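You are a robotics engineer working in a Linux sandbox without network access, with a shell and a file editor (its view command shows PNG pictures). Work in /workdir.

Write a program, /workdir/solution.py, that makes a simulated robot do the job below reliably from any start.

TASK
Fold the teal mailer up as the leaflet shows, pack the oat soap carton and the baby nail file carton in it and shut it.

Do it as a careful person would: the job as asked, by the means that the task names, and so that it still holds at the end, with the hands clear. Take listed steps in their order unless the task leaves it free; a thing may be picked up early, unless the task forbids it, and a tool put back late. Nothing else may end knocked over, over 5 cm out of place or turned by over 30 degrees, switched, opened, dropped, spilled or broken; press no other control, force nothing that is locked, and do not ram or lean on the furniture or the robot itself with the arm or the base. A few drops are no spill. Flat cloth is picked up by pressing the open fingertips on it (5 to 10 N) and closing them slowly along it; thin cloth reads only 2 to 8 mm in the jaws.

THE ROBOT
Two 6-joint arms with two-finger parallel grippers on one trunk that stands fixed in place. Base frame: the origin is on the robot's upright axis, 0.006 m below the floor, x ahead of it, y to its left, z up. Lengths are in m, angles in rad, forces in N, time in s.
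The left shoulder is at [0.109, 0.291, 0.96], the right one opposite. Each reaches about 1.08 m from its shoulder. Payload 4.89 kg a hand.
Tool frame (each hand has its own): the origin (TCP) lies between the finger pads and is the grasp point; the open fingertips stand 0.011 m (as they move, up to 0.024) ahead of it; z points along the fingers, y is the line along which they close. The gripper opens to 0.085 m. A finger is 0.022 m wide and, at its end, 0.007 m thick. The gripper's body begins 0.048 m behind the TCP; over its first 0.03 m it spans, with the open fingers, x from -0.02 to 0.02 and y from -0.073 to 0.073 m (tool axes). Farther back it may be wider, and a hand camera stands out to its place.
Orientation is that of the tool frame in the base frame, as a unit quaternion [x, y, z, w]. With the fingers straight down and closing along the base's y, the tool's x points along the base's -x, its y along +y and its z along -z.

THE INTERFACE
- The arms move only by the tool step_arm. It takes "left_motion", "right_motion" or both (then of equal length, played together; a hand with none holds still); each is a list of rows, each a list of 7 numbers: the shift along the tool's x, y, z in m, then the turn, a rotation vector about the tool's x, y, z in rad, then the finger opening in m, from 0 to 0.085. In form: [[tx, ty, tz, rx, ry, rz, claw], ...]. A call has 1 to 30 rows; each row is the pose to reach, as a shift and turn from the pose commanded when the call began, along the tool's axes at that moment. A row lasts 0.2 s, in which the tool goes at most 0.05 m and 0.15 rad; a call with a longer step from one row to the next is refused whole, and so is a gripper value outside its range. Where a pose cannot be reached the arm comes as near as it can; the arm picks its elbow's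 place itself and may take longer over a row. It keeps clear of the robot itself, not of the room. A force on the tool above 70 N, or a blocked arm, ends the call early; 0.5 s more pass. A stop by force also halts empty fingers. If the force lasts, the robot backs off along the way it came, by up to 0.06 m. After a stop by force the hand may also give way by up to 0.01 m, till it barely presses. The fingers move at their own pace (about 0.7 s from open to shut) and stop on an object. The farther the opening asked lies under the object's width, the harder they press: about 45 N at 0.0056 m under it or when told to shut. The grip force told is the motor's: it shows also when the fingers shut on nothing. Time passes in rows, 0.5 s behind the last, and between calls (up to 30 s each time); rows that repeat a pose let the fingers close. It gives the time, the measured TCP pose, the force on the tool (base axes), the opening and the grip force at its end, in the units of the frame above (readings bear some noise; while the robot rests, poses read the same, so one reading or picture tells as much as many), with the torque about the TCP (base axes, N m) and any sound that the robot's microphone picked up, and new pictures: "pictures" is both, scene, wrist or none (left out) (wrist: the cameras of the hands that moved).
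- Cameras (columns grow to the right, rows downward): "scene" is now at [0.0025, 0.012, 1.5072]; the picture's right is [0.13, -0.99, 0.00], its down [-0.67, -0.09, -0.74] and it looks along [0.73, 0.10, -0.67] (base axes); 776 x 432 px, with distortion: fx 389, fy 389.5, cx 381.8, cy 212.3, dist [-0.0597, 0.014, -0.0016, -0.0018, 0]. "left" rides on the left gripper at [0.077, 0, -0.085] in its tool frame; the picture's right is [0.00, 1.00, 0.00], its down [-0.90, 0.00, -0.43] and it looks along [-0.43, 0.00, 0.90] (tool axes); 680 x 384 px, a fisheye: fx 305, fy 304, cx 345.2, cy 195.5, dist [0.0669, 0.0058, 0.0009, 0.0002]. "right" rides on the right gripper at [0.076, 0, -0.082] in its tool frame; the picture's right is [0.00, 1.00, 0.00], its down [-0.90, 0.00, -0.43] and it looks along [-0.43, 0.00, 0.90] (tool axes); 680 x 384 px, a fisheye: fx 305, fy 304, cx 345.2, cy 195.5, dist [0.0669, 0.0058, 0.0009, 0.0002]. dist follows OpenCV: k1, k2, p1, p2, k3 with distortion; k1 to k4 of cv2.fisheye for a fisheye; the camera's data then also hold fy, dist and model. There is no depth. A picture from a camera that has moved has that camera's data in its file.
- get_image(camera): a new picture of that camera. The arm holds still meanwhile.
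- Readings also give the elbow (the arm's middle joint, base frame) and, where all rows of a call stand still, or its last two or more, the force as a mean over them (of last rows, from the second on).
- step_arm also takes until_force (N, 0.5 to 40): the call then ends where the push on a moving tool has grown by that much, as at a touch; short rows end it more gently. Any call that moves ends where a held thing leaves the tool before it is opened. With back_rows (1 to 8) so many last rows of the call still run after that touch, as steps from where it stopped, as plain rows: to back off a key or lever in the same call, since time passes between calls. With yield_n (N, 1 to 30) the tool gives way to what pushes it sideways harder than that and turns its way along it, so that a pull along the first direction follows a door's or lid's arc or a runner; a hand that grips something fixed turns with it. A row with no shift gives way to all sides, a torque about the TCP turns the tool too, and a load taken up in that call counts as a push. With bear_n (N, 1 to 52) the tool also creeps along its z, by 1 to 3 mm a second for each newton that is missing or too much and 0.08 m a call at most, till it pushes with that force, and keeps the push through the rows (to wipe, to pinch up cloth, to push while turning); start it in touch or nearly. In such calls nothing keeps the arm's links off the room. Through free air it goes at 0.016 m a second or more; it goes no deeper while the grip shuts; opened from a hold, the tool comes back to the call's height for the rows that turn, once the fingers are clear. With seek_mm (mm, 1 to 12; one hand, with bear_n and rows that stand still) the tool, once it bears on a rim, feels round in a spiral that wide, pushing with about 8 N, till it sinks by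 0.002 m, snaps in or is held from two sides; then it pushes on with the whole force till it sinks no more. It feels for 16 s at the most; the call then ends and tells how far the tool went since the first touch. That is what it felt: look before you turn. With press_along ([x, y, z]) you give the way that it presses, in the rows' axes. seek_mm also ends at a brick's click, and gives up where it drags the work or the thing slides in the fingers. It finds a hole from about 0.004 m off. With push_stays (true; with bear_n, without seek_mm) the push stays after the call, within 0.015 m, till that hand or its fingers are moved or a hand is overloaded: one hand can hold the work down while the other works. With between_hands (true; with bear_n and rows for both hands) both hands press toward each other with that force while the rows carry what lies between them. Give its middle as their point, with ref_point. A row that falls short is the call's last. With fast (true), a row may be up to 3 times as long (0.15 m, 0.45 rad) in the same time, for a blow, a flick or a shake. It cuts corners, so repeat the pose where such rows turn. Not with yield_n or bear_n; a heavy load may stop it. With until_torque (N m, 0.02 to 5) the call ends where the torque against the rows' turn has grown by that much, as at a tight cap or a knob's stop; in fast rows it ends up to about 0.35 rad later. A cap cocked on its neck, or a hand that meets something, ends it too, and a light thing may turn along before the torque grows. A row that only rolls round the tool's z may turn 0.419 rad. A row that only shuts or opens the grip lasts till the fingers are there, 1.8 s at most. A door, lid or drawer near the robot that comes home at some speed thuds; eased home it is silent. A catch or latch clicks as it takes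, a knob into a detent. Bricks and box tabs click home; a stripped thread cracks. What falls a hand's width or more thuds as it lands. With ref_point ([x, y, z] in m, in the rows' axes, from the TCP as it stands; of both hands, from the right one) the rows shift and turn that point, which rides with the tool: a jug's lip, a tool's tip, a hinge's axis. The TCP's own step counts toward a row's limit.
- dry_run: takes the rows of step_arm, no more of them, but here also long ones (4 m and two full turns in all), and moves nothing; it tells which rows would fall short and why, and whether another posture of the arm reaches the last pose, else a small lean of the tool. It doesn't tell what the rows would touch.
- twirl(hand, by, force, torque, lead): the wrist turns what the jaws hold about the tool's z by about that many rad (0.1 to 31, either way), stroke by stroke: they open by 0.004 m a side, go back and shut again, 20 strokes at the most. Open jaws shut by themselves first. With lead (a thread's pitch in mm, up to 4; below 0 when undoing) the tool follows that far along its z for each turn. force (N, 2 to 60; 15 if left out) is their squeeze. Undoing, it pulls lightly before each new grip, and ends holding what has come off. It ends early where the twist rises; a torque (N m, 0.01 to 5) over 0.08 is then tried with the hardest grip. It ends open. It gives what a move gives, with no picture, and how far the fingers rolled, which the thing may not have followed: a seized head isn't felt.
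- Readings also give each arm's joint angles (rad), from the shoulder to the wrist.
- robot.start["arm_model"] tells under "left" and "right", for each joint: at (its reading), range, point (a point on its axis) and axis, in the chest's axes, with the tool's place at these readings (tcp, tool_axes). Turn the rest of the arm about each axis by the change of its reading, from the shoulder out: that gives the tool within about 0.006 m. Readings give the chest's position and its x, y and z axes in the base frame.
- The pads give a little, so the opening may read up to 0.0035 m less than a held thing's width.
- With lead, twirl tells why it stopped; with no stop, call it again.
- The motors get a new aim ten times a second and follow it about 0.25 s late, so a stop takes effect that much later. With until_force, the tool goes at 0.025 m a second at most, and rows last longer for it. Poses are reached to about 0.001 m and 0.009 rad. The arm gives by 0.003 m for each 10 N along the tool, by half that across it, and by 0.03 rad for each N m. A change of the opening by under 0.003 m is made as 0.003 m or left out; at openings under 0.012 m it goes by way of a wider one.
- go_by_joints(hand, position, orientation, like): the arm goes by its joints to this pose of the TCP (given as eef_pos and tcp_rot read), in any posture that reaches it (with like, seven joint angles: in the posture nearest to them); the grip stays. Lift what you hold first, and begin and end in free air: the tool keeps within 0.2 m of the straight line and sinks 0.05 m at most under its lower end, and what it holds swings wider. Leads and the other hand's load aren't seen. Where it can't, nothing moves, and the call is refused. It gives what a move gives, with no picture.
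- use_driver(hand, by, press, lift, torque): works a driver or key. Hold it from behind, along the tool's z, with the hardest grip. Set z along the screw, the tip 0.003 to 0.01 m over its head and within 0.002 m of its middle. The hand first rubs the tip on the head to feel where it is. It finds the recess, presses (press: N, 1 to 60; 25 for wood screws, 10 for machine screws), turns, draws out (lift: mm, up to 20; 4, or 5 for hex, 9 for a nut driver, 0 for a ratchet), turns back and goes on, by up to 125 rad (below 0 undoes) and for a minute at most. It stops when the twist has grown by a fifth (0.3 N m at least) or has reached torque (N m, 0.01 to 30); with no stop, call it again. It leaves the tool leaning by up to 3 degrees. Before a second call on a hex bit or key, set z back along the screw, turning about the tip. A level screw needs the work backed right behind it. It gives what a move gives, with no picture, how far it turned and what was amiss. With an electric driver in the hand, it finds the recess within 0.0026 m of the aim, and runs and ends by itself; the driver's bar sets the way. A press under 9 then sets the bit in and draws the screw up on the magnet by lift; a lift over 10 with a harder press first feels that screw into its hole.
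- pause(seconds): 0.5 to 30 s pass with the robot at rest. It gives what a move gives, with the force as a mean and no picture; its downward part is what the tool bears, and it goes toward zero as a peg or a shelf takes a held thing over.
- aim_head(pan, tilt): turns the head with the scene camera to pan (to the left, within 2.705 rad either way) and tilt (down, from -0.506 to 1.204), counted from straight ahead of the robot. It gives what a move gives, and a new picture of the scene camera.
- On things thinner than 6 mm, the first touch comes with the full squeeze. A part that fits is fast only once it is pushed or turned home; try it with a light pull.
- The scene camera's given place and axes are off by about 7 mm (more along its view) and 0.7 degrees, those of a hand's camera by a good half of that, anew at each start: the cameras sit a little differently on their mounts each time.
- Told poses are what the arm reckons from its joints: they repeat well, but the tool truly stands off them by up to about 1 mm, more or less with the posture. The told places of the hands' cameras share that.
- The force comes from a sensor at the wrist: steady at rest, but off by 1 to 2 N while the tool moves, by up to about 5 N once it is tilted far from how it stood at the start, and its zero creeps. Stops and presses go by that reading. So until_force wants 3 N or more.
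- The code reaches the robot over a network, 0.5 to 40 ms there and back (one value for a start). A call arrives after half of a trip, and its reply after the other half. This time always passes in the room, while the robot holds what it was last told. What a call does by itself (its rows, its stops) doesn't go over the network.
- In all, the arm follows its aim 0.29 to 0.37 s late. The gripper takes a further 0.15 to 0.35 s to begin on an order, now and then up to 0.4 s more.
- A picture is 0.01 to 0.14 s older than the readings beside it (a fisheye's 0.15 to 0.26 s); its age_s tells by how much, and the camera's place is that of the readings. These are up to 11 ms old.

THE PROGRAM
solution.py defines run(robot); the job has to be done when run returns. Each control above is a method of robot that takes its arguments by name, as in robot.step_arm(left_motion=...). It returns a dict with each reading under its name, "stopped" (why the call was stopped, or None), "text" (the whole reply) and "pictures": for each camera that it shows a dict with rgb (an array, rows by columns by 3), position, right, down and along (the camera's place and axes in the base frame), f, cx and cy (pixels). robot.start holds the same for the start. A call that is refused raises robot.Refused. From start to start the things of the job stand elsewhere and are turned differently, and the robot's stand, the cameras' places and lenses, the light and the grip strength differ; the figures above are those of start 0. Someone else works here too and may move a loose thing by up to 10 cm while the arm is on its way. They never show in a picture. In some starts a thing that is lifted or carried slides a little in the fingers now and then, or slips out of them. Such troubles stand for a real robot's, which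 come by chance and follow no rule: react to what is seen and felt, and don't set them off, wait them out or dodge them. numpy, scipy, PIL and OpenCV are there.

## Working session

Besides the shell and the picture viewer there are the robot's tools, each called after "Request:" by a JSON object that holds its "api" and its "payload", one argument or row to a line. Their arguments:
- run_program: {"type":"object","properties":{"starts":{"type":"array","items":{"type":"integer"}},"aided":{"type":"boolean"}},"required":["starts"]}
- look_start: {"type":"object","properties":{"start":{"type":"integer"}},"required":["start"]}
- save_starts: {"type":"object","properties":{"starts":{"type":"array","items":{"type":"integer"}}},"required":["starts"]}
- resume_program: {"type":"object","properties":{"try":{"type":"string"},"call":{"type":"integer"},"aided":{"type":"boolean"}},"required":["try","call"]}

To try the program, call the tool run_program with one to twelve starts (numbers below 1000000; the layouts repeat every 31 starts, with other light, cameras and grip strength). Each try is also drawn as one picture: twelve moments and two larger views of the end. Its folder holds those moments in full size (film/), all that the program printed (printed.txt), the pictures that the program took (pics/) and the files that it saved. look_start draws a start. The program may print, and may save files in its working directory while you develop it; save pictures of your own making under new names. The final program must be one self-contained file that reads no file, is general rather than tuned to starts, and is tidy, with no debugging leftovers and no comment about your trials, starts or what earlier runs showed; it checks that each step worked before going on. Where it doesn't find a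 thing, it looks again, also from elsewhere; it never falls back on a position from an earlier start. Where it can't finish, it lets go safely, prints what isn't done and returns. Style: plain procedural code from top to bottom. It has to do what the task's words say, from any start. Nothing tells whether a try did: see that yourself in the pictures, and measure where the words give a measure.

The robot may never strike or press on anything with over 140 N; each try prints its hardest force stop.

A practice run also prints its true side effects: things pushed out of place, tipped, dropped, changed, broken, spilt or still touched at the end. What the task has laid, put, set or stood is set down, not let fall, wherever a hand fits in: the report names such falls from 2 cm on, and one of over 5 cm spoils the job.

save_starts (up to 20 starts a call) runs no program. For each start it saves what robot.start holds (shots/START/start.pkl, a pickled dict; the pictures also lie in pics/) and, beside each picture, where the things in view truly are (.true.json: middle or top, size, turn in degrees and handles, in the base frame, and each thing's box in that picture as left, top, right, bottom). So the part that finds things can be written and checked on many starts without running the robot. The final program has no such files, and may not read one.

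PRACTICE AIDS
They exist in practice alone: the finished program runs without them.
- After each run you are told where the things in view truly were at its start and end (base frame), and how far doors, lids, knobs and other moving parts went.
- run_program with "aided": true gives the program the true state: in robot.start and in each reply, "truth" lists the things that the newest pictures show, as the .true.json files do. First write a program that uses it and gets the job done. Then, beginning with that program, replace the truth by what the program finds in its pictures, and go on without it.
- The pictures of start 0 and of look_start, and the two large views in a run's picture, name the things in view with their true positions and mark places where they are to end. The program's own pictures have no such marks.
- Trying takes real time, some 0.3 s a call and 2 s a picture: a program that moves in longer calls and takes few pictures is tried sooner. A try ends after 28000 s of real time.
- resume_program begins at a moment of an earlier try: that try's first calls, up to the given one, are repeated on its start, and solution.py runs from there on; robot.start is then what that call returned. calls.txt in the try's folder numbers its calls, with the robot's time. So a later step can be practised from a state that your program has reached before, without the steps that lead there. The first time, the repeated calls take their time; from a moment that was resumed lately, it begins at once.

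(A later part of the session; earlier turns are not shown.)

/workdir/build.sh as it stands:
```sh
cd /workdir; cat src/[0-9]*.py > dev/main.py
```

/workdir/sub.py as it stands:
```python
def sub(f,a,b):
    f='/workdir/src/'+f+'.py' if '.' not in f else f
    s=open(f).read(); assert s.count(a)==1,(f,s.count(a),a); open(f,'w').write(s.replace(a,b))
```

```bash
cd /workdir; sh build.sh; cp dev/main.py solution.py; python3 -m py_compile solution.py && wc solution.py; ls runs | tail -3; grep -n "open_lid_again" solution.py; cat src/10_model.py src/20_camera.py
```

```text
 1529 10037 73981 solution.py
075_start103
076_start175
077_start175
"""Folds the teal mailer, packs the two cartons in it and shuts it.

Lengths are in mm and angles in degrees. The mailer's frame has its origin on the table under the
middle of the mailer's floor, X to the right, Y toward the lid and Z up. A side is -1 (left) or 1 (right).
"""
import re
from itertools import product
from types import SimpleNamespace

import cv2
import numpy as np
from scipy import ndimage
from scipy.spatial.transform import Rotation

LEFT, RIGHT = 'left', 'right'
HAND = {-1: LEFT, 1: RIGHT}
SIDE = {LEFT: -1, RIGHT: 1}
CAMERAS = ('scene', LEFT, RIGHT)
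UP = np.array([0., 0., 1.])
CARD = 3.0
ROLL_AT = 13.0
HINGES = ['front', 'back', 'lid', 'tuck'] + [f'{hand} {part}' for hand in (LEFT, RIGHT) for part in (
    'front ear', 'back ear', 'outer', 'top', 'inner', 'wing')]
SOAP, FILES = 'oat soap carton', 'baby nail file carton'
USUAL_SIZE = {SOAP: dict(wide=50, long=75, high=21), FILES: dict(wide=45.5, long=85, high=18)}

# The link to the robot, its newest readings and the poses that its hands were last sent to.
arm = SimpleNamespace(robot=None, model=None, now={}, aim={}, heard='')
# All that the cameras measure: the mailer's place, size and hinge angles, and how the cameras sit.
known = {}


class Trouble(Exception):
    """A step of the job did not work."""


def sind(a):
    return np.sin(np.radians(a))


def cosd(a):
    return np.cos(np.radians(a))


def unit(v):
    v = np.asarray(v, float)
    return v / np.linalg.norm(v, axis=-1, keepdims=True)


def turn(axis, angle):
    return Rotation.from_rotvec(np.eye(3)['xyz'.index(axis)] * np.radians(angle))


def to_room(points, state=known):
    return turn('z', state['yaw']).apply(points) + [state['x'], state['y'], state['z']]


def to_mailer(points, state=known):
    return turn('z', -state['yaw']).apply(np.subtract(points, [state['x'], state['y'], state['z']]))


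# ---------------------------------------------------------------- the mailer's shape

def pattern(state):
    """The flat blank as {panel: (parent, point on the hinge, hinge axis, convex outline)}.

    'wide' and 'deep' are half the floor's width and depth, 'high' is the height of the walls."""
    w, d, h = state['wide'], state['deep'], state['high']
    lid, tuck, top, inner = d + h, 3 * d + h - 3.1, w + h, w + h + 6.8

    def across_x(half):
        return half + [(-x, y) for x, y in half[::-1]]

    def across_y(half):
        return half + [(x, -y) for x, y in half[::-1]]

    ear = [(w - 3.3 + x, d + y) for x, y in ((0, 3), (48, 3), (52, 7.5), (52, h - 18), (28, h - 4.5), (0, h - 3))]
    wing = [(w - 11.6 + x, lid + y * d / 56.5) for x, y in (
        (0, 1.5), (20.3, 8.5), (36.3, 21.5), (48.3, 37.5), (54.8, 53.5), (54.8, 83.5), (0, 103))]
    flap = [(w - x, tuck + y) for x, y in ((17.3, 0), (21.3, h - 16.4), (25, h - 10), (31, h - 7.4))]
    panels = {
        'floor': (None, (0, 0), (1, 0), across_x([(w, -d), (w, d)])),
        'front': ('floor', (0, -d), (-1, 0), across_x([(w - 3, -d), (w - 3, .5 - lid)])),
        'back': ('floor', (0, d), (1, 0), across_x([(w - 3, d), (w - 3, lid)])),
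        'lid': ('back', (0, lid), (1, 0), across_x([(w - 11, lid), (w - 11, tuck)])),
        'tuck': ('lid', (0, tuck), (1, 0), across_x(flap))}
    for s, hand in HAND.items():
        for part, parent, x, outline in (
                ('front ear', 'front', w - 3.3, [(x, -y) for x, y in ear]),
                ('back ear', 'back', w - 3.3, ear),
                ('outer', 'floor', w, across_y([(w, d + 1), (top, d + 1)])),
                ('top', f'{hand} outer', top, across_y([(top, d - 3), (inner, d - 3)])),
                ('inner', f'{hand} top', inner, across_y([(inner, d - 3.3), (inner + h - 1.6, d - 6)])),
                ('wing', 'lid', w - 11.6, wing)):
            panels[f'{hand} {part}'] = (parent, (s * x, 0), (0, -s), [(s * x, y) for x, y in outline])
    return panels


def folded(state):
    """The panels as they stand in the room: a list of (axes, origin, anticlockwise outline)."""
    frames = {None: (turn('z', state['yaw']).as_matrix(), to_room(UP * CARD / 2, state))}
    panels = []
    for name, (parent, point, axis, outline) in pattern(state).items():
        axes, origin = frames[parent]
        turned = axes @ cv2.Rodrigues(np.radians(state.get(name, 0)) * np.array([*axis, 0.]))[0]
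        frames[name] = turned, origin + (axes - turned) @ [*point, 0]
        outline = np.array(outline, float)
        panels.append((*frames[name], outline if cv2.contourArea(np.float32(outline), True) > 0 else outline[::-1]))
    return panels


def cast(panels, eye, ways):
    """For each ray: the panel whose teal face it meets first (-1 for a cut edge or none), and how far off."""
    face, nearest = np.full(len(ways), -1), np.full(len(ways), np.inf)
    for index, (axes, origin, outline) in enumerate(panels):
        sides = np.roll(outline, -1, 0) - outline
        normals = np.r_[[UP, -UP], np.c_[sides[:, 1], -sides[:, 0], 0 * sides[:, 0]]]
        room = np.r_[CARD / 2, CARD / 2, (normals[2:, :2] * outline).sum(1)] - normals @ axes.T @ (eye - origin)
        rate = normals @ axes.T @ ways.T + 1e-12
        depth = room[:, None] / rate
        entry = np.where(rate < 0, depth, -np.inf)
        enters, leaves = entry.max(0), np.where(rate > 0, depth, np.inf).min(0)
        hit = (enters > 0) & (enters < leaves) & (enters < nearest)
        nearest[hit] = enters[hit]
        face[hit] = np.where(entry[:, hit].argmax(0) < 2, index, -1)
    return face, nearest


# ---------------------------------------------------------------- cameras

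def mount_keys(camera):
    return [f'{camera} mount {i}' for i in range(6)]


def camera_pose(view, state=known):
    """A camera's place and axes (rows: right, down, along), corrected for how it sits on its mount."""
    error = np.array([state.get(key, 0.) for key in mount_keys(view['camera'])])
    axes = np.array([view['right'], view['down'], view['along']])
    return 1000 * np.array(view['position']) + error[:3] @ axes, cv2.Rodrigues(np.radians(error[3:]))[0] @ axes


def project(view, points, state=known):
    eye, axes = camera_pose(view, state)
    x, y, z = np.moveaxis((points - eye) @ axes.T, -1, 0)
    k = view['dist']
    if view['model'] == 'fisheye':
        r = np.hypot(x, y) + 1e-9
        angle = np.arctan2(r, z)
        x, y = np.array([x, y]) * angle * np.polyval([*k[3::-1], 1], angle ** 2) / r
    else:
        x, y = np.clip(np.array([x, y]) / np.maximum(z, 1), -3, 3)
        r = x * x + y * y
        gain = np.polyval([k[4], k[1], k[0], 1], r)
        x, y = (x * gain + 2 * k[2] * x * y + k[3] * (r + 2 * x * x),
                y * gain + 2 * k[3] * x * y + k[2] * (r + 2 * y * y))
    return np.stack([x * view['f'] + view['cx'], y * view['fy'] + view['cy']], -1)


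def camera_rays(view, pixels):
    """The ways in which these pixels look, in the camera's axes."""
    lens = np.array([[view['f'], 0, view['cx']], [0, view['fy'], view['cy']], [0, 0, 1.]])
    undistort = cv2.fisheye.undistortPoints if view['model'] == 'fisheye' else cv2.undistortPoints
    flat = undistort(np.array(pixels, float).reshape(-1, 1, 2), lens, np.array(view['dist'], float))[:, 0]
    return unit(np.c_[flat, np.ones(len(flat))])


def in_picture(view, pixels, border=0):
    return ((pixels >= border) & (pixels <= np.array(view['rgb'].shape[1::-1]) - 1 - border)).all(-1)


def sample(image, pixels):
    return ndimage.map_coordinates(image, [pixels[..., 1], pixels[..., 0]], order=1, mode='nearest')


def arm_balls(hand, target, body=True):
    """Balls (x, y, z, radius) that cover the arm at this target, with or without the gripper's body."""
    tcp, tool, gap = target
    end = finger_end(gap)
    parts = [(0, s * y, z, r) for s in (-1, 1) for y, z, r in (
        (gap / 2 + 4, end - 7, 14), (gap / 2 + 4, end - 20, 14), (gap / 2 + 8, end - 34, 16),
        (gap / 2 + 20, end - 48, 19), (gap / 4 + 10, end - 60, 22), (gap / 4 + 42, end - 68, 19), (58, -68, 19))]
    if body:
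        parts += [(0, 0, z, 48) for z in (-80, -120, -160, -200)] + [(50, 0, -105, 35), (85, 0, -100, 40)]
    joints = [*wrist_points(hand, tcp, tool), 1000 * np.array(arm.now[f'{hand}_elbow'])]
    joints += [point + 1.3 * (joints[1] - joints[2]) for point in (joints[3], shoulder(hand))]
    return np.array([[*tcp + tool.apply(part[:3]), part[3]] for part in parts]
                    + [[*point, 68] for a, b in zip(joints, joints[1:]) for point in np.linspace(a, b, 7)])


def unhidden(balls, eye, ways, depth):
    """Which rays get this far without meeting one of the balls."""
    centres, radii = balls[:, :3] - eye, balls[:, 3]
    along = ways @ centres.T
    meets = ((centres ** 2).sum(1) - along ** 2 < radii ** 2) & (along > 0) & (along - radii < depth[:, None])
    return ~meets.any(1)


def screens(view, state):
    """Balls that cover what hides parts of the mailer: the arms and the packed cartons."""
    return np.vstack([view['arms']] + [[*to_room([s * 32, y, 10], state), 33] for s in state['packed'] for y in (-15, 25)])


def make_view(camera, picture):
    """A picture together with how teal its pixels are, where the arms were and a coarse grid of its rays."""
    red, green, blue = np.moveaxis(np.float32(picture['rgb']), -1, 0)
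    teal = (green + blue) / 2 - red
    red, green, blue = (cv2.GaussianBlur(channel, (0, 0), 1) for channel in (red, green, blue))
    mask = (np.minimum(green, blue) > 1.15 * red + 5) & (blue < 1.55 * green + 5) & (green < 1.55 * blue + 5)
    arms = np.vstack([arm_balls(hand, measured(hand), hand != camera) for hand in (LEFT, RIGHT)])
    view = dict(picture, camera=camera, teal=teal, mask=np.float32(mask), arms=arms)
    step = 4 if camera == 'scene' else 7
    pixels = np.mgrid[3:mask.shape[1]:step, 3:mask.shape[0]:step].reshape(2, -1).T
    lettering = cv2.morphologyEx(np.uint8(mask), cv2.MORPH_CLOSE, np.ones((step | 1, step | 1))) > 0
    telling = mask | ((np.max([red, green, blue], 0) > 20) & ~lettering)
    pixels = pixels[telling[pixels[:, 1], pixels[:, 0]]]
    return dict(view, rays=camera_rays(view, pixels), ray_teal=mask[pixels[:, 1], pixels[:, 0]])
```

```bash
cd /workdir; python3 - <<'E'
from sub import sub
sub('10_model','''CARD = 3.0
ROLL_AT = 13.0
''','''CARD = 3.0  # The card's thickness.
ROLL_AT = 13.0  # The Y at which the fingers roll a side wall.
''')
E
sh build.sh; cp dev/main.py solution.py; python3 -m py_compile solution.py; python3 -m pyflakes solution.py 2>&1 | head; python3 -c "print([(s,s%31) for s in range(200,212)])"
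```

```text
python3.13: No module named pyflakes
[(200, 14), (201, 15), (202, 16), (203, 17), (204, 18), (205, 19), (206, 20), (207, 21), (208, 22), (209, 23), (210, 24), (211, 25)]
```

Request:
{"api": "run_program", "payload": {
  "starts": [200,201,202,203,204,205,207,208,209,210,212,213]
}}

```text
start 200: the program ran to its end; ended at 649 s after 357 calls; force stops 0; side effects: none; picture: runs/078_start200/film.png
truly, at the start (base frame, m): teal mailer middle [0.747, 0.136, 0.735], turned -112.0 degrees; oat soap carton middle [0.766, -0.25, 0.749], turned 26.0 degrees; teal mailer inside top [0.751, 0.134, 0.737], turned -112.0 degrees; baby nail file carton middle [0.855, -0.206, 0.746], turned 26.0 degrees; teal mailer left front ear middle [0.71, 0.275, 0.735], turned to -0.0 degrees (shut 90.0, open 0.0); teal mailer front wall middle [0.666, 0.168, 0.735], turned to -0.0 degrees (shut 90.0, open 0.0); teal mailer left outer wall middle [0.794, 0.251, 0.735], turned to 0.0 degrees (shut 90.0, open 0.0); gift tray middle [0.811, -0.228, 0.739], turned 26.0 degrees; teal mailer left wall top middle [0.807, 0.284, 0.735], turned to -0.0 degrees (shut 90.0, open 0.0); teal mailer left inner wall middle [0.82, 0.316, 0.735], turned to -0.0 degrees (shut 90.0, open 0.0); teal mailer right front ear middle [0.624, 0.061, 0.735], turned to -0.0 degrees (shut 90.0, open 0.0); teal mailer right inner wall middle [0.674, -0.044, 0.735], turned to -0.0 degrees (shut 90.0, open 0.0); teal mailer left back ear middle [0.87, 0.21, 0.735], turned to 0.0 degrees (shut 90.0, open 0.0); teal mailer back wall middle [0.829, 0.103, 0.735], turned to -0.0 degrees (shut 90.0, open 0.0); teal mailer right outer wall middle [0.7, 0.02, 0.735], turned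 to 0.0 degrees (shut 90.0, open 0.0); teal mailer right wall top middle [0.687, -0.013, 0.735], turned to -0.0 degrees (shut 90.0, open 0.0)
truly, at the end (base frame, m): teal mailer middle [0.687, 0.137, 0.735], turned -86.0 degrees; teal mailer right wall top middle [0.693, 0.048, 0.799], turned to 82.9 degrees (shut 90.0, open 0.0); teal mailer left wall top middle [0.68, 0.227, 0.798], turned to 93.4 degrees (shut 90.0, open 0.0); teal mailer right outer wall middle [0.694, 0.044, 0.767], turned to 89.7 degrees (shut 90.0, open 0.0); teal mailer left outer wall middle [0.68, 0.231, 0.767], turned to 89.6 degrees (shut 90.0, open 0.0); teal mailer right lid wing middle [0.694, 0.055, 0.773], turned to 87.9 degrees (shut 90.0, open 0.0); teal mailer right inner wall middle [0.693, 0.051, 0.768], turned to 97.5 degrees (shut 90.0, open 0.0); teal mailer left inner wall middle [0.68, 0.224, 0.767], turned to 86.0 degrees (shut 90.0, open 0.0); teal mailer lid middle [0.687, 0.137, 0.796], turned to 91.2 degrees (shut 90.0, open 0.0); teal mailer front wall middle [0.63, 0.133, 0.766], turned to 89.3 degrees (shut 90.0, open 0.0); gift tray middle [0.811, -0.228, 0.739], turned 26.0 degrees
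truly, parts that move: teal mailer left front ear turns from 90 (shut) to 0 (open) degrees: -0 at the start, -0 to 144.7 on the way, 89.5 at the end; teal mailer front wall turns from 90 (shut) to 0 (open) degrees: -0 at the start, -0 to 128.5 on the way, 89.3 at the end; teal mailer left outer wall turns from 90 (shut) to 0 (open) degrees: 0 at the start, 0 to 90.5 on the way, 89.6 at the end; teal mailer left wall top turns from 90 (shut) to 0 (open) degrees: -0 at the start, -0.3 to 95 on the way, 93.4 at the end; teal mailer left inner wall turns from 90 (shut) to 0 (open) degrees: -0 at the start, -0 to 140.6 on the way, 86 at the end; teal mailer right front ear turns from 90 (shut) to 0 (open) degrees: -0 at the start, -0 to 141.6 on the way, 89.5 at the end; teal mailer right inner wall turns from 90 (shut) to 0 (open) degrees: -0 at the start, -0 to 140.9 on the way, 97.5 at the end; teal mailer left back ear turns from 90 (shut) to 0 (open) degrees: 0 at the start, 0 to 143.8 on the way, 89.5 at the end
The mailer is folded, packed and shut.

start 201: the program ran to its end; ended at 645 s after 357 calls; force stops 0; side effects: none; picture: runs/078_start201/film.png
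truly, at the start (base frame, m): teal mailer middle [0.642, 0.232, 0.748], turned -120.0 degrees; oat soap carton middle [0.82, -0.172, 0.76], turned 111.0 degrees; teal mailer inside top [0.645, 0.23, 0.749], turned -120.0 degrees; baby nail file carton middle [0.784, -0.078, 0.759], turned 111.0 degrees; teal mailer left wall top middle [0.722, 0.371, 0.748], turned to -0.0 degrees (shut 90.0, open 0.0); teal mailer left inner wall middle [0.739, 0.401, 0.748], turned to -0.0 degrees (shut 90.0, open 0.0); teal mailer left front ear middle [0.624, 0.375, 0.748], turned to -0.0 degrees (shut 90.0, open 0.0); teal mailer left outer wall middle [0.704, 0.341, 0.748], turned to 0.0 degrees (shut 90.0, open 0.0); teal mailer left back ear middle [0.774, 0.289, 0.748], turned to 0.0 degrees (shut 90.0, open 0.0); teal mailer front wall middle [0.566, 0.276, 0.748], turned to -0.0 degrees (shut 90.0, open 0.0); teal mailer back wall middle [0.718, 0.188, 0.748], turned to -0.0 degrees (shut 90.0, open 0.0); teal mailer left lid wing middle [0.846, 0.237, 0.748], turned to 0.0 degrees (shut 90.0, open 0.0); teal mailer lid middle [0.793, 0.145, 0.748], turned to -0.0 degrees (shut 90.0, open 0.0); teal mailer right front ear middle [0.51, 0.176, 0.748], turned to -0.0 degrees (shut 90.0, open 0.0); teal mailer right outer wall middle [0.58, 0.124, 0.748], turned to 0.0 degrees (shut 90.0, open 0.0); teal mailer right inner wall middle [0.545, 0.064, 0.748], turned to -0.0 degrees (shut 90.0, open 0.0)
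truly, at the end (base frame, m): teal mailer middle [0.662, 0.239, 0.748], turned -87.0 degrees; teal mailer right wall top middle [0.666, 0.149, 0.81], turned to 93.1 degrees (shut 90.0, open 0.0); teal mailer left wall top middle [0.658, 0.329, 0.81], turned to 93.5 degrees (shut 90.0, open 0.0); teal mailer right outer wall middle [0.667, 0.145, 0.779], turned to 89.6 degrees (shut 90.0, open 0.0); teal mailer left outer wall middle [0.658, 0.332, 0.779], turned to 89.6 degrees (shut 90.0, open 0.0); teal mailer right lid wing middle [0.667, 0.156, 0.785], turned to 87.9 degrees (shut 90.0, open 0.0); teal mailer right inner wall middle [0.666, 0.152, 0.779], turned to 87.3 degrees (shut 90.0, open 0.0); teal mailer left inner wall middle [0.658, 0.325, 0.779], turned to 85.9 degrees (shut 90.0, open 0.0); teal mailer lid middle [0.663, 0.239, 0.808], turned to 91.2 degrees (shut 90.0, open 0.0); teal mailer front wall middle [0.605, 0.236, 0.779], turned to 89.2 degrees (shut 90.0, open 0.0); gift tray middle [0.809, -0.135, 0.751], turned 111.0 degrees
truly, parts that move: teal mailer left wall top turns from 90 (shut) to 0 (open) degrees: -0 at the start, -0.2 to 95.1 on the way, 93.5 at the end; teal mailer left inner wall turns from 90 (shut) to 0 (open) degrees: -0 at the start, -0 to 140.7 on the way, 85.9 at the end; teal mailer left front ear turns from 90 (shut) to 0 (open) degrees: -0 at the start, -0 to 145.2 on the way, 89.5 at the end; teal mailer left outer wall turns from 90 (shut) to 0 (open) degrees: 0 at the start, 0 to 90.5 on the way, 89.6 at the end; teal mailer left back ear turns from 90 (shut) to 0 (open) degrees: 0 at the start, -2.1 to 146.3 on the way, 89.5 at the end; teal mailer front wall turns from 90 (shut) to 0 (open) degrees: -0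 at the start, -0 to 127.2 on the way, 89.2 at the end; teal mailer back wall turns from 90 (shut) to 0 (open) degrees: -0 at the start, -0 to 135.3 on the way, 91.2 at the end; teal mailer left lid wing turns from 90 (shut) to 0 (open) degrees: 0 at the start, 0 to 94 on the way, 89 at the end
The mailer is folded, packed and shut.

start 202: the program ran to its end; ended at 689 s after 383 calls; force stops 1, the hardest at 75 N; side effects: none; picture: runs/078_start202/film.png
truly, at the start (base frame, m): teal mailer middle [0.673, 0.286, 0.746], turned -51.0 degrees; oat soap carton middle [0.878, -0.061, 0.759], turned 145.0 degrees; teal mailer inside top [0.676, 0.288, 0.748], turned -51.0 degrees; baby nail file carton middle [0.8, -0.006, 0.758], turned 145.0 degrees; teal mailer left back ear middle [0.668, 0.43, 0.746], turned to 0.0 degrees (shut 90.0, open 0.0); teal mailer left inner wall middle [0.55, 0.436, 0.746], turned to -0.0 degrees (shut 90.0, open 0.0); teal mailer left wall top middle [0.572, 0.41, 0.746], turned to -0.0 degrees (shut 90.0, open 0.0); teal mailer left outer wall middle [0.594, 0.383, 0.746], turned to 0.0 degrees (shut 90.0, open 0.0); teal mailer left lid wing middle [0.742, 0.478, 0.746], turned to 0.0 degrees (shut 90.0, open 0.0); gift tray middle [0.839, -0.034, 0.75], turned 145.0 degrees; teal mailer back wall middle [0.741, 0.342, 0.746], turned to -0.0 degrees (shut 90.0, open 0.0); teal mailer left front ear middle [0.533, 0.32, 0.746], turned to -0.0 degrees (shut 90.0, open 0.0); teal mailer lid middle [0.808, 0.396, 0.746], turned to -0.0 degrees (shut 90.0, open 0.0); teal mailer right front ear middle [0.679, 0.142, 0.746], turned to -0.0 degrees (shut 90.0, open 0.0); teal mailer tuck flap middle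 [0.872, 0.449, 0.746], turned to -0.0 degrees (shut 90.0, open 0.0); teal mailer front wall middle [0.605, 0.23, 0.746], turned to -0.0 degrees (shut 90.0, open 0.0)
truly, at the end (base frame, m): teal mailer middle [0.672, 0.288, 0.746], turned -79.0 degrees; oat soap carton middle [0.675, 0.254, 0.758], turned 102.0 degrees; teal mailer right wall top middle [0.689, 0.2, 0.81], turned to 82.4 degrees (shut 90.0, open 0.0); teal mailer left wall top middle [0.655, 0.377, 0.81], turned to 79.2 degrees (shut 90.0, open 0.0); teal mailer right lid wing middle [0.686, 0.207, 0.793], turned to 87.9 degrees (shut 90.0, open 0.0); teal mailer left lid wing middle [0.654, 0.369, 0.793], turned to 88.9 degrees (shut 90.0, open 0.0); teal mailer right outer wall middle [0.69, 0.197, 0.778], turned to 89.7 degrees (shut 90.0, open 0.0); teal mailer left outer wall middle [0.654, 0.38, 0.778], turned to 89.7 degrees (shut 90.0, open 0.0); teal mailer right inner wall middle [0.689, 0.203, 0.779], turned to 98.0 degrees (shut 90.0, open 0.0); teal mailer tuck flap middle [0.619, 0.278, 0.794], turned to 96.8 degrees (shut 90.0, open 0.0); teal mailer lid middle [0.673, 0.289, 0.816], turned to 82.0 degrees (shut 90.0, open 0.0); teal mailer front wall middle [0.616, 0.277, 0.778], turned to 89.5 degrees (shut 90.0, open 0.0); gift tray middle [0.839, -0.034, 0.75], turned 145.0 degrees
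truly, parts that move: teal mailer left back ear turns from 90 (shut) to 0 (open) degrees: 0 at the start, 0 to 144.2 on the way, 89.5 at the end; teal mailer left inner wall turns from 90 (shut) to 0 (open) degrees: -0 at the start, -0 to 140.9 on the way, 100 at the end; teal mailer left wall top turns from 90 (shut) to 0 (open) degrees: -0 at the start, -0.4 to 80.8 on the way, 79.2 at the end; teal mailer left outer wall turns from 90 (shut) to 0 (open) degrees: 0 at the start, 0 to 90.5 on the way, 89.7 at the end; teal mailer left lid wing turns from 90 (shut) to 0 (open) degrees: 0 at the start, 0 to 94.3 on the way, 88.9 at the end; teal mailer back wall turns from 90 (shut) to 0 (open) degrees: -0 at the start, -0 to 132.4 on the way, 91.2 at the end; teal mailer left front ear turns from 90 (shut) to 0 (open) degrees: -0 at the start, -0 to 143.2 on the way, 89.5 at the end; teal mailer lid turns from 90 (shut) to 0 (open) degrees: -0 at the start, -68.9 to 82.5 on the way, 82 at the end
The mailer is folded, packed and shut.

start 203: the program ran to its end; ended at 647 s after 356 calls; force stops 0; side effects: none; picture: runs/078_start203/film.png
truly, at the start (base frame, m): teal mailer middle [0.696, 0.079, 0.747], turned -92.0 degrees; oat soap carton middle [0.836, -0.267, 0.759], turned 30.0 degrees; teal mailer inside top [0.7, 0.079, 0.748], turned -92.0 degrees; baby nail file carton middle [0.916, -0.221, 0.758], turned 30.0 degrees; teal mailer left front ear middle [0.613, 0.196, 0.747], turned to -0.0 degrees (shut 90.0, open 0.0); teal mailer left wall top middle [0.701, 0.238, 0.747], turned to -0.0 degrees (shut 90.0, open 0.0); teal mailer left outer wall middle [0.7, 0.204, 0.747], turned to 0.0 degrees (shut 90.0, open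 0.0); teal mailer left inner wall middle [0.702, 0.273, 0.747], turned to -0.0 degrees (shut 90.0, open 0.0); teal mailer front wall middle [0.608, 0.081, 0.747], turned to -0.0 degrees (shut 90.0, open 0.0); teal mailer left back ear middle [0.786, 0.191, 0.747], turned to 0.0 degrees (shut 90.0, open 0.0); teal mailer back wall middle [0.784, 0.076, 0.747], turned to -0.0 degrees (shut 90.0, open 0.0); teal mailer right front ear middle [0.606, -0.034, 0.747], turned to -0.0 degrees (shut 90.0, open 0.0); teal mailer right inner wall middle [0.69, -0.115, 0.747], turned to -0.0 degrees (shut 90.0, open 0.0); teal mailer left lid wing middle [0.874, 0.178, 0.747], turned to 0.0 degrees (shut 90.0, open 0.0); teal mailer right outer wall middle [0.692, -0.046, 0.747], turned to 0.0 degrees (shut 90.0, open 0.0); teal mailer right wall top middle [0.691, -0.081, 0.747], turned to -0.0 degrees (shut 90.0, open 0.0)
truly, at the end (base frame, m): teal mailer middle [0.666, 0.07, 0.747], turned -83.0 degrees; teal mailer left wall top middle [0.655, 0.16, 0.81], turned to 81.4 degrees (shut 90.0, open 0.0); teal mailer right wall top middle [0.677, -0.019, 0.81], turned to 82.2 degrees (shut 90.0, open 0.0); teal mailer left outer wall middle [0.654, 0.163, 0.779], turned to 89.6 degrees (shut 90.0, open 0.0); teal mailer right outer wall middle [0.677, -0.022, 0.779], turned to 89.7 degrees (shut 90.0, open 0.0); teal mailer right lid wing middle [0.677, -0.012, 0.784], turned to 87.9 degrees (shut 90.0, open 0.0); teal mailer left inner wall middle [0.655, 0.156, 0.78], turned to 97.9 degrees (shut 90.0, open 0.0); teal mailer right inner wall middle [0.676, -0.016, 0.78], turned to 98.1 degrees (shut 90.0, open 0.0); teal mailer lid middle [0.666, 0.07, 0.808], turned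 to 91.2 degrees (shut 90.0, open 0.0); teal mailer front wall middle [0.609, 0.063, 0.778], turned to 89.2 degrees (shut 90.0, open 0.0); gift tray middle [0.876, -0.244, 0.75], turned 30.0 degrees
truly, parts that move: teal mailer left front ear turns from 90 (shut) to 0 (open) degrees: -0 at the start, -0 to 144.4 on the way, 89.5 at the end; teal mailer left wall top turns from 90 (shut) to 0 (open) degrees: -0 at the start, -0.3 to 82.8 on the way, 81.4 at the end; teal mailer left outer wall turns from 90 (shut) to 0 (open) degrees: 0 at the start, 0 to 90.5 on the way, 89.6 at the end; teal mailer left inner wall turns from 90 (shut) to 0 (open) degrees: -0 at the start, -0 to 142.1 on the way, 97.9 at the end; teal mailer front wall turns from 90 (shut) to 0 (open) degrees: -0 at the start, -0 to 131.8 on the way, 89.2 at the end; teal mailer left back ear turns from 90 (shut) to 0 (open) degrees: 0 at the start, 0 to 144.9 on the way, 89.5 at the end; teal mailer back wall turns from 90 (shut) to 0 (open) degrees: -0 at the start, -0 to 133.2 on the way, 91.2 at the end; teal mailer right front ear turns from 90 (shut) to 0 (open) degrees: -0 at the start, -0 to 142.8 on the way, 89.5 at the end
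The mailer is folded, packed and shut.

start 204: the program ran to its end; ended at 753 s after 419 calls; force stops 0; side effects: none; picture: runs/078_start204/film.png
truly, at the start (base frame, m): teal mailer middle [0.695, 0.365, 0.736], turned -64.0 degrees; oat soap carton middle [0.804, -0.039, 0.748], turned 33.0 degrees; teal mailer inside top [0.698, 0.367, 0.737], turned -64.0 degrees; baby nail file carton middle [0.885, 0.013, 0.747], turned 33.0 degrees; teal mailer left front ear middle [0.567, 0.431, 0.736], turned to -0.0 degrees (shut 90.0, open 0.0); teal mailer front wall middle [0.616, 0.327, 0.736], turned to -0.0 degrees (shut 90.0, open 0.0); teal mailer left outer wall middle [0.64, 0.478, 0.736], turned to 0.0 degrees (shut 90.0, open 0.0); teal mailer left wall top middle [0.625, 0.509, 0.736], turned to -0.0 degrees (shut 90.0, open 0.0); teal mailer left inner wall middle [0.61, 0.54, 0.736], turned to -0.0 degrees (shut 90.0, open 0.0); teal mailer right front ear middle [0.667, 0.224, 0.736], turned to -0.0 degrees (shut 90.0, open 0.0); teal mailer left back ear middle [0.723, 0.507, 0.736], turned to 0.0 degrees (shut 90.0, open 0.0); teal mailer back wall middle [0.774, 0.404, 0.736], turned to -0.0 degrees (shut 90.0, open 0.0); teal mailer right outer wall middle [0.749, 0.253, 0.736], turned to 0.0 degrees (shut 90.0, open 0.0); teal mailer right wall top middle [0.764, 0.221, 0.736], turned to -0.0 degrees (shut 90.0, open 0.0)
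truly, at the end (base frame, m): teal mailer middle [0.681, 0.255, 0.736], turned -90.0 degrees; teal mailer right wall top middle [0.68, 0.165, 0.799], turned to 82.5 degrees (shut 90.0, open 0.0); teal mailer left wall top middle [0.682, 0.345, 0.799], turned to 93.4 degrees (shut 90.0, open 0.0); teal mailer right outer wall middle [0.68, 0.162, 0.767], turned to 89.7 degrees (shut 90.0, open 0.0); teal mailer left outer wall middle [0.682, 0.349, 0.767], turned to 89.6 degrees (shut 90.0, open 0.0); teal mailer right lid wing middle [0.681, 0.172, 0.773], turned to 87.9 degrees (shut 90.0, open 0.0); teal mailer right inner wall middle [0.68, 0.168, 0.769], turned to 97.9 degrees (shut 90.0, open 0.0); teal mailer left inner wall middle [0.682, 0.342, 0.767], turned to 86.1 degrees (shut 90.0, open 0.0); teal mailer lid middle [0.681, 0.255, 0.796], turned to 91.2 degrees (shut 90.0, open 0.0); teal mailer front wall middle [0.624, 0.255, 0.767], turned to 89.2 degrees (shut 90.0, open 0.0); gift tray middle [0.844, -0.013, 0.739], turned 33.0 degrees
truly, parts that move: teal mailer left front ear turns from 90 (shut) to 0 (open) degrees: -0 at the start, -0 to 145.9 on the way, 89.5 at the end; teal mailer front wall turns from 90 (shut) to 0 (open) degrees: -0 at the start, -0 to 127.6 on the way, 89.2 at the end; teal mailer left outer wall turns from 90 (shut) to 0 (open) degrees: 0 at the start, 0 to 90.5 on the way, 89.6 at the end; teal mailer left wall top turns from 90 (shut) to 0 (open) degrees: -0 at the start, -0.4 to 95 on the way, 93.4 at the end; teal mailer left inner wall turns from 90 (shut) to 0 (open) degrees: -0 at the start, -0 to 139.5 on the way, 86.1 at the end; teal mailer right front ear turns from 90 (shut) to 0 (open) degrees: -0 at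 the start, -0 to 142.3 on the way, 89.5 at the end; teal mailer left back ear turns from 90 (shut) to 0 (open) degrees: 0 at the start, 0 to 144.5 on the way, 89.5 at the end; teal mailer back wall turns from 90 (shut) to 0 (open) degrees: -0 at the start, -0 to 133.5 on the way, 91.1 at the end
The mailer is folded, packed and shut.

start 205: the program ran to its end; ended at 666 s after 363 calls; force stops 0; side effects: none; picture: runs/078_start205/film.png
truly, at the start (base frame, m): teal mailer middle [0.715, 0.195, 0.747], turned -111.0 degrees; oat soap carton middle [0.783, -0.15, 0.76], turned -118.0 degrees; teal mailer inside top [0.719, 0.194, 0.748], turned -111.0 degrees; baby nail file carton middle [0.737, -0.237, 0.758], turned -118.0 degrees; teal mailer front wall middle [0.634, 0.227, 0.747], turned to -0.0 degrees (shut 90.0, open 0.0); teal mailer left front ear middle [0.677, 0.334, 0.747], turned to -0.0 degrees (shut 90.0, open 0.0); gift tray middle [0.76, -0.194, 0.75], turned -118.0 degrees; teal mailer right front ear middle [0.593, 0.12, 0.747], turned to -0.0 degrees (shut 90.0, open 0.0); teal mailer left outer wall middle [0.761, 0.311, 0.747], turned to 0.0 degrees (shut 90.0, open 0.0); teal mailer right outer wall middle [0.67, 0.079, 0.747], turned to 0.0 degrees (shut 90.0, open 0.0); teal mailer right inner wall middle [0.645, 0.014, 0.747], turned to -0.0 degrees (shut 90.0, open 0.0); teal mailer left wall top middle [0.774, 0.344, 0.747], turned to -0.0 degrees (shut 90.0, open 0.0); teal mailer back wall middle [0.798, 0.163, 0.747], turned to -0.0 degrees (shut 90.0, open 0.0); teal mailer right wall top middle [0.657, 0.046, 0.747], turned to -0.0 degrees (shut 90.0, open 0.0); teal mailer left inner wall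 middle [0.786, 0.376, 0.747], turned to -0.0 degrees (shut 90.0, open 0.0); teal mailer left back ear middle [0.838, 0.27, 0.747], turned to 0.0 degrees (shut 90.0, open 0.0)
truly, at the end (base frame, m): teal mailer middle [0.671, 0.196, 0.747], turned -87.0 degrees; teal mailer right wall top middle [0.676, 0.106, 0.81], turned to 92.9 degrees (shut 90.0, open 0.0); teal mailer left wall top middle [0.667, 0.286, 0.81], turned to 93.7 degrees (shut 90.0, open 0.0); teal mailer right outer wall middle [0.676, 0.103, 0.779], turned to 89.6 degrees (shut 90.0, open 0.0); teal mailer left outer wall middle [0.666, 0.29, 0.779], turned to 89.6 degrees (shut 90.0, open 0.0); teal mailer right lid wing middle [0.677, 0.113, 0.784], turned to 87.9 degrees (shut 90.0, open 0.0); teal mailer right inner wall middle [0.676, 0.109, 0.779], turned to 87.5 degrees (shut 90.0, open 0.0); teal mailer left inner wall middle [0.667, 0.282, 0.778], turned to 85.7 degrees (shut 90.0, open 0.0); teal mailer lid middle [0.672, 0.196, 0.808], turned to 91.2 degrees (shut 90.0, open 0.0); teal mailer front wall middle [0.614, 0.193, 0.778], turned to 89.2 degrees (shut 90.0, open 0.0); gift tray middle [0.76, -0.194, 0.75], turned -118.0 degrees
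truly, parts that move: teal mailer front wall turns from 90 (shut) to 0 (open) degrees: -0 at the start, -0 to 128 on the way, 89.2 at the end; teal mailer left front ear turns from 90 (shut) to 0 (open) degrees: -0 at the start, -0 to 144.4 on the way, 89.5 at the end; teal mailer right front ear turns from 90 (shut) to 0 (open) degrees: -0 at the start, -0 to 141.8 on the way, 89.5 at the end; teal mailer left outer wall turns from 90 (shut) to 0 (open) degrees: 0 at the start, 0 to 90.4 on the way, 89.6 at the end; teal mailer right outer wall turns from 90 (shut) to 0 (open) degrees: 0 at the start, 0 to 90.4 on the way, 89.6 at the end; teal mailer right inner wall turns from 90 (shut) to 0 (open) degrees: -0 at the start, -0 to 140.7 on the way, 87.5 at the end; teal mailer left wall top turns from 90 (shut) to 0 (open) degrees: -0 at the start, -0.3 to 95 on the way, 93.7 at the end; teal mailer back wall turns from 90 (shut) to 0 (open) degrees: -0 at the start, -0 to 128.2 on the way, 91.1 at the end
The mailer is folded, packed and shut.

start 207: the program ran to its end; ended at 695 s after 362 calls; force stops 0; side effects: none; picture: runs/078_start207/film.png
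truly, at the start (base frame, m): teal mailer middle [0.742, 0.099, 0.744], turned -78.0 degrees; oat soap carton middle [0.724, -0.206, 0.757], turned -34.0 degrees; teal mailer inside top [0.746, 0.1, 0.745], turned -78.0 degrees; baby nail file carton middle [0.798, -0.257, 0.756], turned -34.0 degrees; teal mailer left front ear middle [0.634, 0.194, 0.744], turned to -0.0 degrees (shut 90.0, open 0.0); teal mailer front wall middle [0.656, 0.081, 0.744], turned to -0.0 degrees (shut 90.0, open 0.0); teal mailer left outer wall middle [0.716, 0.222, 0.744], turned to 0.0 degrees (shut 90.0, open 0.0); teal mailer left wall top middle [0.709, 0.256, 0.744], turned to -0.0 degrees (shut 90.0, open 0.0); teal mailer left inner wall middle [0.702, 0.289, 0.744], turned to -0.0 degrees (shut 90.0, open 0.0); gift tray middle [0.761, -0.231, 0.748], turned -34.0 degrees; teal mailer left back ear middle [0.803, 0.23, 0.744], turned to 0.0 degrees (shut 90.0, open 0.0); teal mailer right front ear middle [0.681, -0.031, 0.744], turned to -0.0 degrees (shut 90.0, open 0.0); teal mailer back wall middle [0.829, 0.117, 0.744], turned to -0.0 degrees (shut 90.0, open 0.0); teal mailer right outer wall middle [0.768, -0.023, 0.744], turned to 0.0 degrees (shut 90.0, open 0.0); teal mailer right inner wall middle [0.782, -0.091, 0.744], turned to -0.0 degrees (shut 90.0, open 0.0); teal mailer right wall top middle [0.775, -0.057, 0.744], turned to -0.0 degrees (shut 90.0, open 0.0)
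truly, at the end (base frame, m): teal mailer middle [0.735, 0.19, 0.744], turned -98.0 degrees; teal mailer left wall top middle [0.748, 0.279, 0.808], turned to 80.4 degrees (shut 90.0, open 0.0); teal mailer right wall top middle [0.722, 0.101, 0.807], turned to 83.0 degrees (shut 90.0, open 0.0); teal mailer right outer wall middle [0.721, 0.098, 0.776], turned to 89.7 degrees (shut 90.0, open 0.0); teal mailer left outer wall middle [0.748, 0.283, 0.776], turned to 89.6 degrees (shut 90.0, open 0.0); teal mailer right lid wing middle [0.724, 0.108, 0.781], turned to 87.9 degrees (shut 90.0, open 0.0); teal mailer right inner wall middle [0.722, 0.104, 0.777], turned to 97.4 degrees (shut 90.0, open 0.0); teal mailer left inner wall middle [0.747, 0.276, 0.777], turned to 98.9 degrees (shut 90.0, open 0.0); teal mailer lid middle [0.735, 0.19, 0.805], turned to 91.2 degrees (shut 90.0, open 0.0); teal mailer front wall middle [0.679, 0.198, 0.775], turned to 89.3 degrees (shut 90.0, open 0.0); gift tray middle [0.761, -0.231, 0.748], turned -34.0 degrees
truly, parts that move: teal mailer left front ear turns from 90 (shut) to 0 (open) degrees: -0 at the start, -0 to 145.2 on the way, 89.5 at the end; teal mailer front wall turns from 90 (shut) to 0 (open) degrees: -0 at the start, -0 to 128.9 on the way, 89.3 at the end; teal mailer left outer wall turns from 90 (shut) to 0 (open) degrees: 0 at the start, 0 to 90.5 on the way, 89.6 at the end; teal mailer left wall top turns from 90 (shut) to 0 (open) degrees: -0 at the start, -0.4 to 81.8 on the way, 80.4 at the end; teal mailer left inner wall turns from 90 (shut) to 0 (open) degrees: -0 at the start, -0 to 140.9 on the way, 98.9 at the end; teal mailer left back ear turns from 90 (shut) to 0 (open) degrees: 0 at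 the start, 0 to 143.9 on the way, 89.5 at the end; teal mailer right front ear turns from 90 (shut) to 0 (open) degrees: -0 at the start, -0 to 142.7 on the way, 89.5 at the end; teal mailer back wall turns from 90 (shut) to 0 (open) degrees: -0 at the start, -0 to 132.5 on the way, 91.1 at the end
The mailer is folded, packed and shut.

start 208: the program ran to its end; ended at 681 s after 377 calls; force stops 0; side effects: none; picture: runs/078_start208/film.png
truly, at the start (base frame, m): teal mailer middle [0.77, 0.117, 0.737], turned -72.0 degrees; oat soap carton middle [0.724, -0.279, 0.75], turned -53.0 degrees; teal mailer inside top [0.773, 0.118, 0.739], turned -72.0 degrees; baby nail file carton middle [0.777, -0.35, 0.748], turned -53.0 degrees; teal mailer left front ear middle [0.652, 0.2, 0.737], turned to -0.0 degrees (shut 90.0, open 0.0); teal mailer front wall middle [0.686, 0.09, 0.737], turned to -0.0 degrees (shut 90.0, open 0.0); teal mailer left outer wall middle [0.732, 0.236, 0.737], turned to 0.0 degrees (shut 90.0, open 0.0); teal mailer left wall top middle [0.721, 0.269, 0.737], turned to -0.0 degrees (shut 90.0, open 0.0); teal mailer left inner wall middle [0.71, 0.302, 0.737], turned to -0.0 degrees (shut 90.0, open 0.0); gift tray middle [0.75, -0.315, 0.741], turned -53.0 degrees; teal mailer left back ear middle [0.817, 0.253, 0.737], turned to 0.0 degrees (shut 90.0, open 0.0); teal mailer right front ear middle [0.722, -0.019, 0.737], turned to -0.0 degrees (shut 90.0, open 0.0); teal mailer back wall middle [0.854, 0.144, 0.737], turned to -0.0 degrees (shut 90.0, open 0.0); teal mailer right outer wall middle [0.808, -0.002, 0.737], turned to 0.0 degrees (shut 90.0, open 0.0); teal mailer right wall top middle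 [0.818, -0.035, 0.737], turned to -0.0 degrees (shut 90.0, open 0.0); teal mailer right back ear middle [0.887, 0.034, 0.737], turned to 0.0 degrees (shut 90.0, open 0.0)
truly, at the end (base frame, m): teal mailer middle [0.76, 0.127, 0.737], turned -96.0 degrees; teal mailer right wall top middle [0.751, 0.038, 0.8], turned to 85.6 degrees (shut 90.0, open 0.0); teal mailer left wall top middle [0.768, 0.217, 0.8], turned to 89.0 degrees (shut 90.0, open 0.0); teal mailer right outer wall middle [0.75, 0.034, 0.769], turned to 89.6 degrees (shut 90.0, open 0.0); teal mailer left outer wall middle [0.769, 0.221, 0.769], turned to 89.6 degrees (shut 90.0, open 0.0); teal mailer right lid wing middle [0.753, 0.045, 0.775], turned to 87.9 degrees (shut 90.0, open 0.0); teal mailer right inner wall middle [0.751, 0.041, 0.77], turned to 94.7 degrees (shut 90.0, open 0.0); teal mailer left inner wall middle [0.768, 0.213, 0.769], turned to 90.3 degrees (shut 90.0, open 0.0); teal mailer lid middle [0.76, 0.127, 0.798], turned to 91.4 degrees (shut 90.0, open 0.0); teal mailer front wall middle [0.703, 0.133, 0.768], turned to 89.3 degrees (shut 90.0, open 0.0); gift tray middle [0.75, -0.314, 0.741], turned -53.0 degrees
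truly, parts that move: teal mailer left front ear turns from 90 (shut) to 0 (open) degrees: -0 at the start, -0 to 144 on the way, 89.5 at the end; teal mailer front wall turns from 90 (shut) to 0 (open) degrees: -0 at the start, -0 to 128.7 on the way, 89.3 at the end; teal mailer left outer wall turns from 90 (shut) to 0 (open) degrees: 0 at the start, 0 to 90.5 on the way, 89.6 at the end; teal mailer left wall top turns from 90 (shut) to 0 (open) degrees: -0 at the start, -0.2 to 90.5 on the way, 89 at the end; teal mailer left inner wall turns from 90 (shut) to 0 (open) degrees: -0 at the start, -0 to 141.6 on the way, 90.3 at the end; teal mailer left back ear turns from 90 (shut) to 0 (open) degrees: 0 at the start, 0 to 143 on the way, 89.5 at the end; teal mailer right front ear turns from 90 (shut) to 0 (open) degrees: -0 at the start, -0 to 142.6 on the way, 89.5 at the end; teal mailer back wall turns from 90 (shut) to 0 (open) degrees: -0 at the start, -0 to 131.3 on the way, 91 at the end
The mailer is folded, packed and shut.

start 209: the program ran to its end; ended at 654 s after 362 calls; force stops 0; side effects: none; picture: runs/078_start209/film.png
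truly, at the start (base frame, m): teal mailer middle [0.719, 0.112, 0.741], turned -72.0 degrees; oat soap carton middle [0.893, -0.252, 0.754], turned -103.0 degrees; teal mailer inside top [0.723, 0.113, 0.742], turned -72.0 degrees; baby nail file carton middle [0.873, -0.342, 0.752], turned -103.0 degrees; teal mailer left front ear middle [0.602, 0.196, 0.741], turned to -0.0 degrees (shut 90.0, open 0.0); teal mailer left inner wall middle [0.661, 0.297, 0.741], turned to -0.0 degrees (shut 90.0, open 0.0); teal mailer left wall top middle [0.671, 0.265, 0.741], turned to -0.0 degrees (shut 90.0, open 0.0); teal mailer left outer wall middle [0.682, 0.231, 0.741], turned to 0.0 degrees (shut 90.0, open 0.0); teal mailer left back ear middle [0.767, 0.248, 0.741], turned to 0.0 degrees (shut 90.0, open 0.0); teal mailer front wall middle [0.636, 0.086, 0.741], turned to -0.0 degrees (shut 90.0, open 0.0); teal mailer back wall middle [0.803, 0.139, 0.741], turned to -0.0 degrees (shut 90.0, open 0.0); teal mailer left lid wing middle [0.854, 0.265, 0.741], turned to 0.0 degrees (shut 90.0, open 0.0); teal mailer right front ear middle [0.671, -0.024, 0.741], turned to -0.0 degrees (shut 90.0, open 0.0); teal mailer lid middle [0.886, 0.165, 0.741], turned to -0.0 degrees (shut 90.0, open 0.0); teal mailer right outer wall middle [0.757, -0.007, 0.741], turned to 0.0 degrees (shut 90.0, open 0.0); teal mailer right back ear middle [0.837, 0.029, 0.741], turned to 0.0 degrees (shut 90.0, open 0.0)
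truly, at the end (base frame, m): teal mailer middle [0.721, 0.12, 0.741], turned -81.0 degrees; teal mailer right wall top middle [0.735, 0.031, 0.803], turned to 92.7 degrees (shut 90.0, open 0.0); teal mailer left wall top middle [0.706, 0.209, 0.804], turned to 91.5 degrees (shut 90.0, open 0.0); teal mailer right outer wall middle [0.735, 0.028, 0.772], turned to 89.6 degrees (shut 90.0, open 0.0); teal mailer left outer wall middle [0.706, 0.212, 0.772], turned to 89.6 degrees (shut 90.0, open 0.0); teal mailer right lid wing middle [0.735, 0.038, 0.778], turned to 87.9 degrees (shut 90.0, open 0.0); teal mailer right inner wall middle [0.734, 0.034, 0.772], turned to 87.7 degrees (shut 90.0, open 0.0); teal mailer left inner wall middle [0.707, 0.205, 0.772], turned to 87.9 degrees (shut 90.0, open 0.0); teal mailer lid middle [0.721, 0.12, 0.801], turned to 91.2 degrees (shut 90.0, open 0.0); teal mailer front wall middle [0.664, 0.111, 0.772], turned to 89.2 degrees (shut 90.0, open 0.0); gift tray middle [0.883, -0.297, 0.744], turned -103.0 degrees
truly, parts that move: teal mailer left front ear turns from 90 (shut) to 0 (open) degrees: -0 at the start, -0 to 143.4 on the way, 89.5 at the end; teal mailer left inner wall turns from 90 (shut) to 0 (open) degrees: -0 at the start, -0 to 140.3 on the way, 87.9 at the end; teal mailer left wall top turns from 90 (shut) to 0 (open) degrees: -0 at the start, -0.3 to 94.3 on the way, 91.5 at the end; teal mailer left outer wall turns from 90 (shut) to 0 (open) degrees: 0 at the start, 0 to 90.5 on the way, 89.6 at the end; teal mailer left back ear turns from 90 (shut) to 0 (open) degrees: 0 at the start, 0 to 144.2 on the way, 89.5 at the end; teal mailer front wall turns from 90 (shut) to 0 (open) degrees: -0 at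 the start, -0 to 130.8 on the way, 89.2 at the end; teal mailer back wall turns from 90 (shut) to 0 (open) degrees: -0 at the start, -0 to 133.9 on the way, 91.1 at the end; teal mailer left lid wing turns from 90 (shut) to 0 (open) degrees: 0 at the start, 0 to 94.3 on the way, 89 at the end
The mailer is folded, packed and shut.

start 210: the program ran to its end; ended at 680 s after 366 calls; force stops 0; side effects: gift tray was pushed out of place; picture: runs/078_start210/film.png
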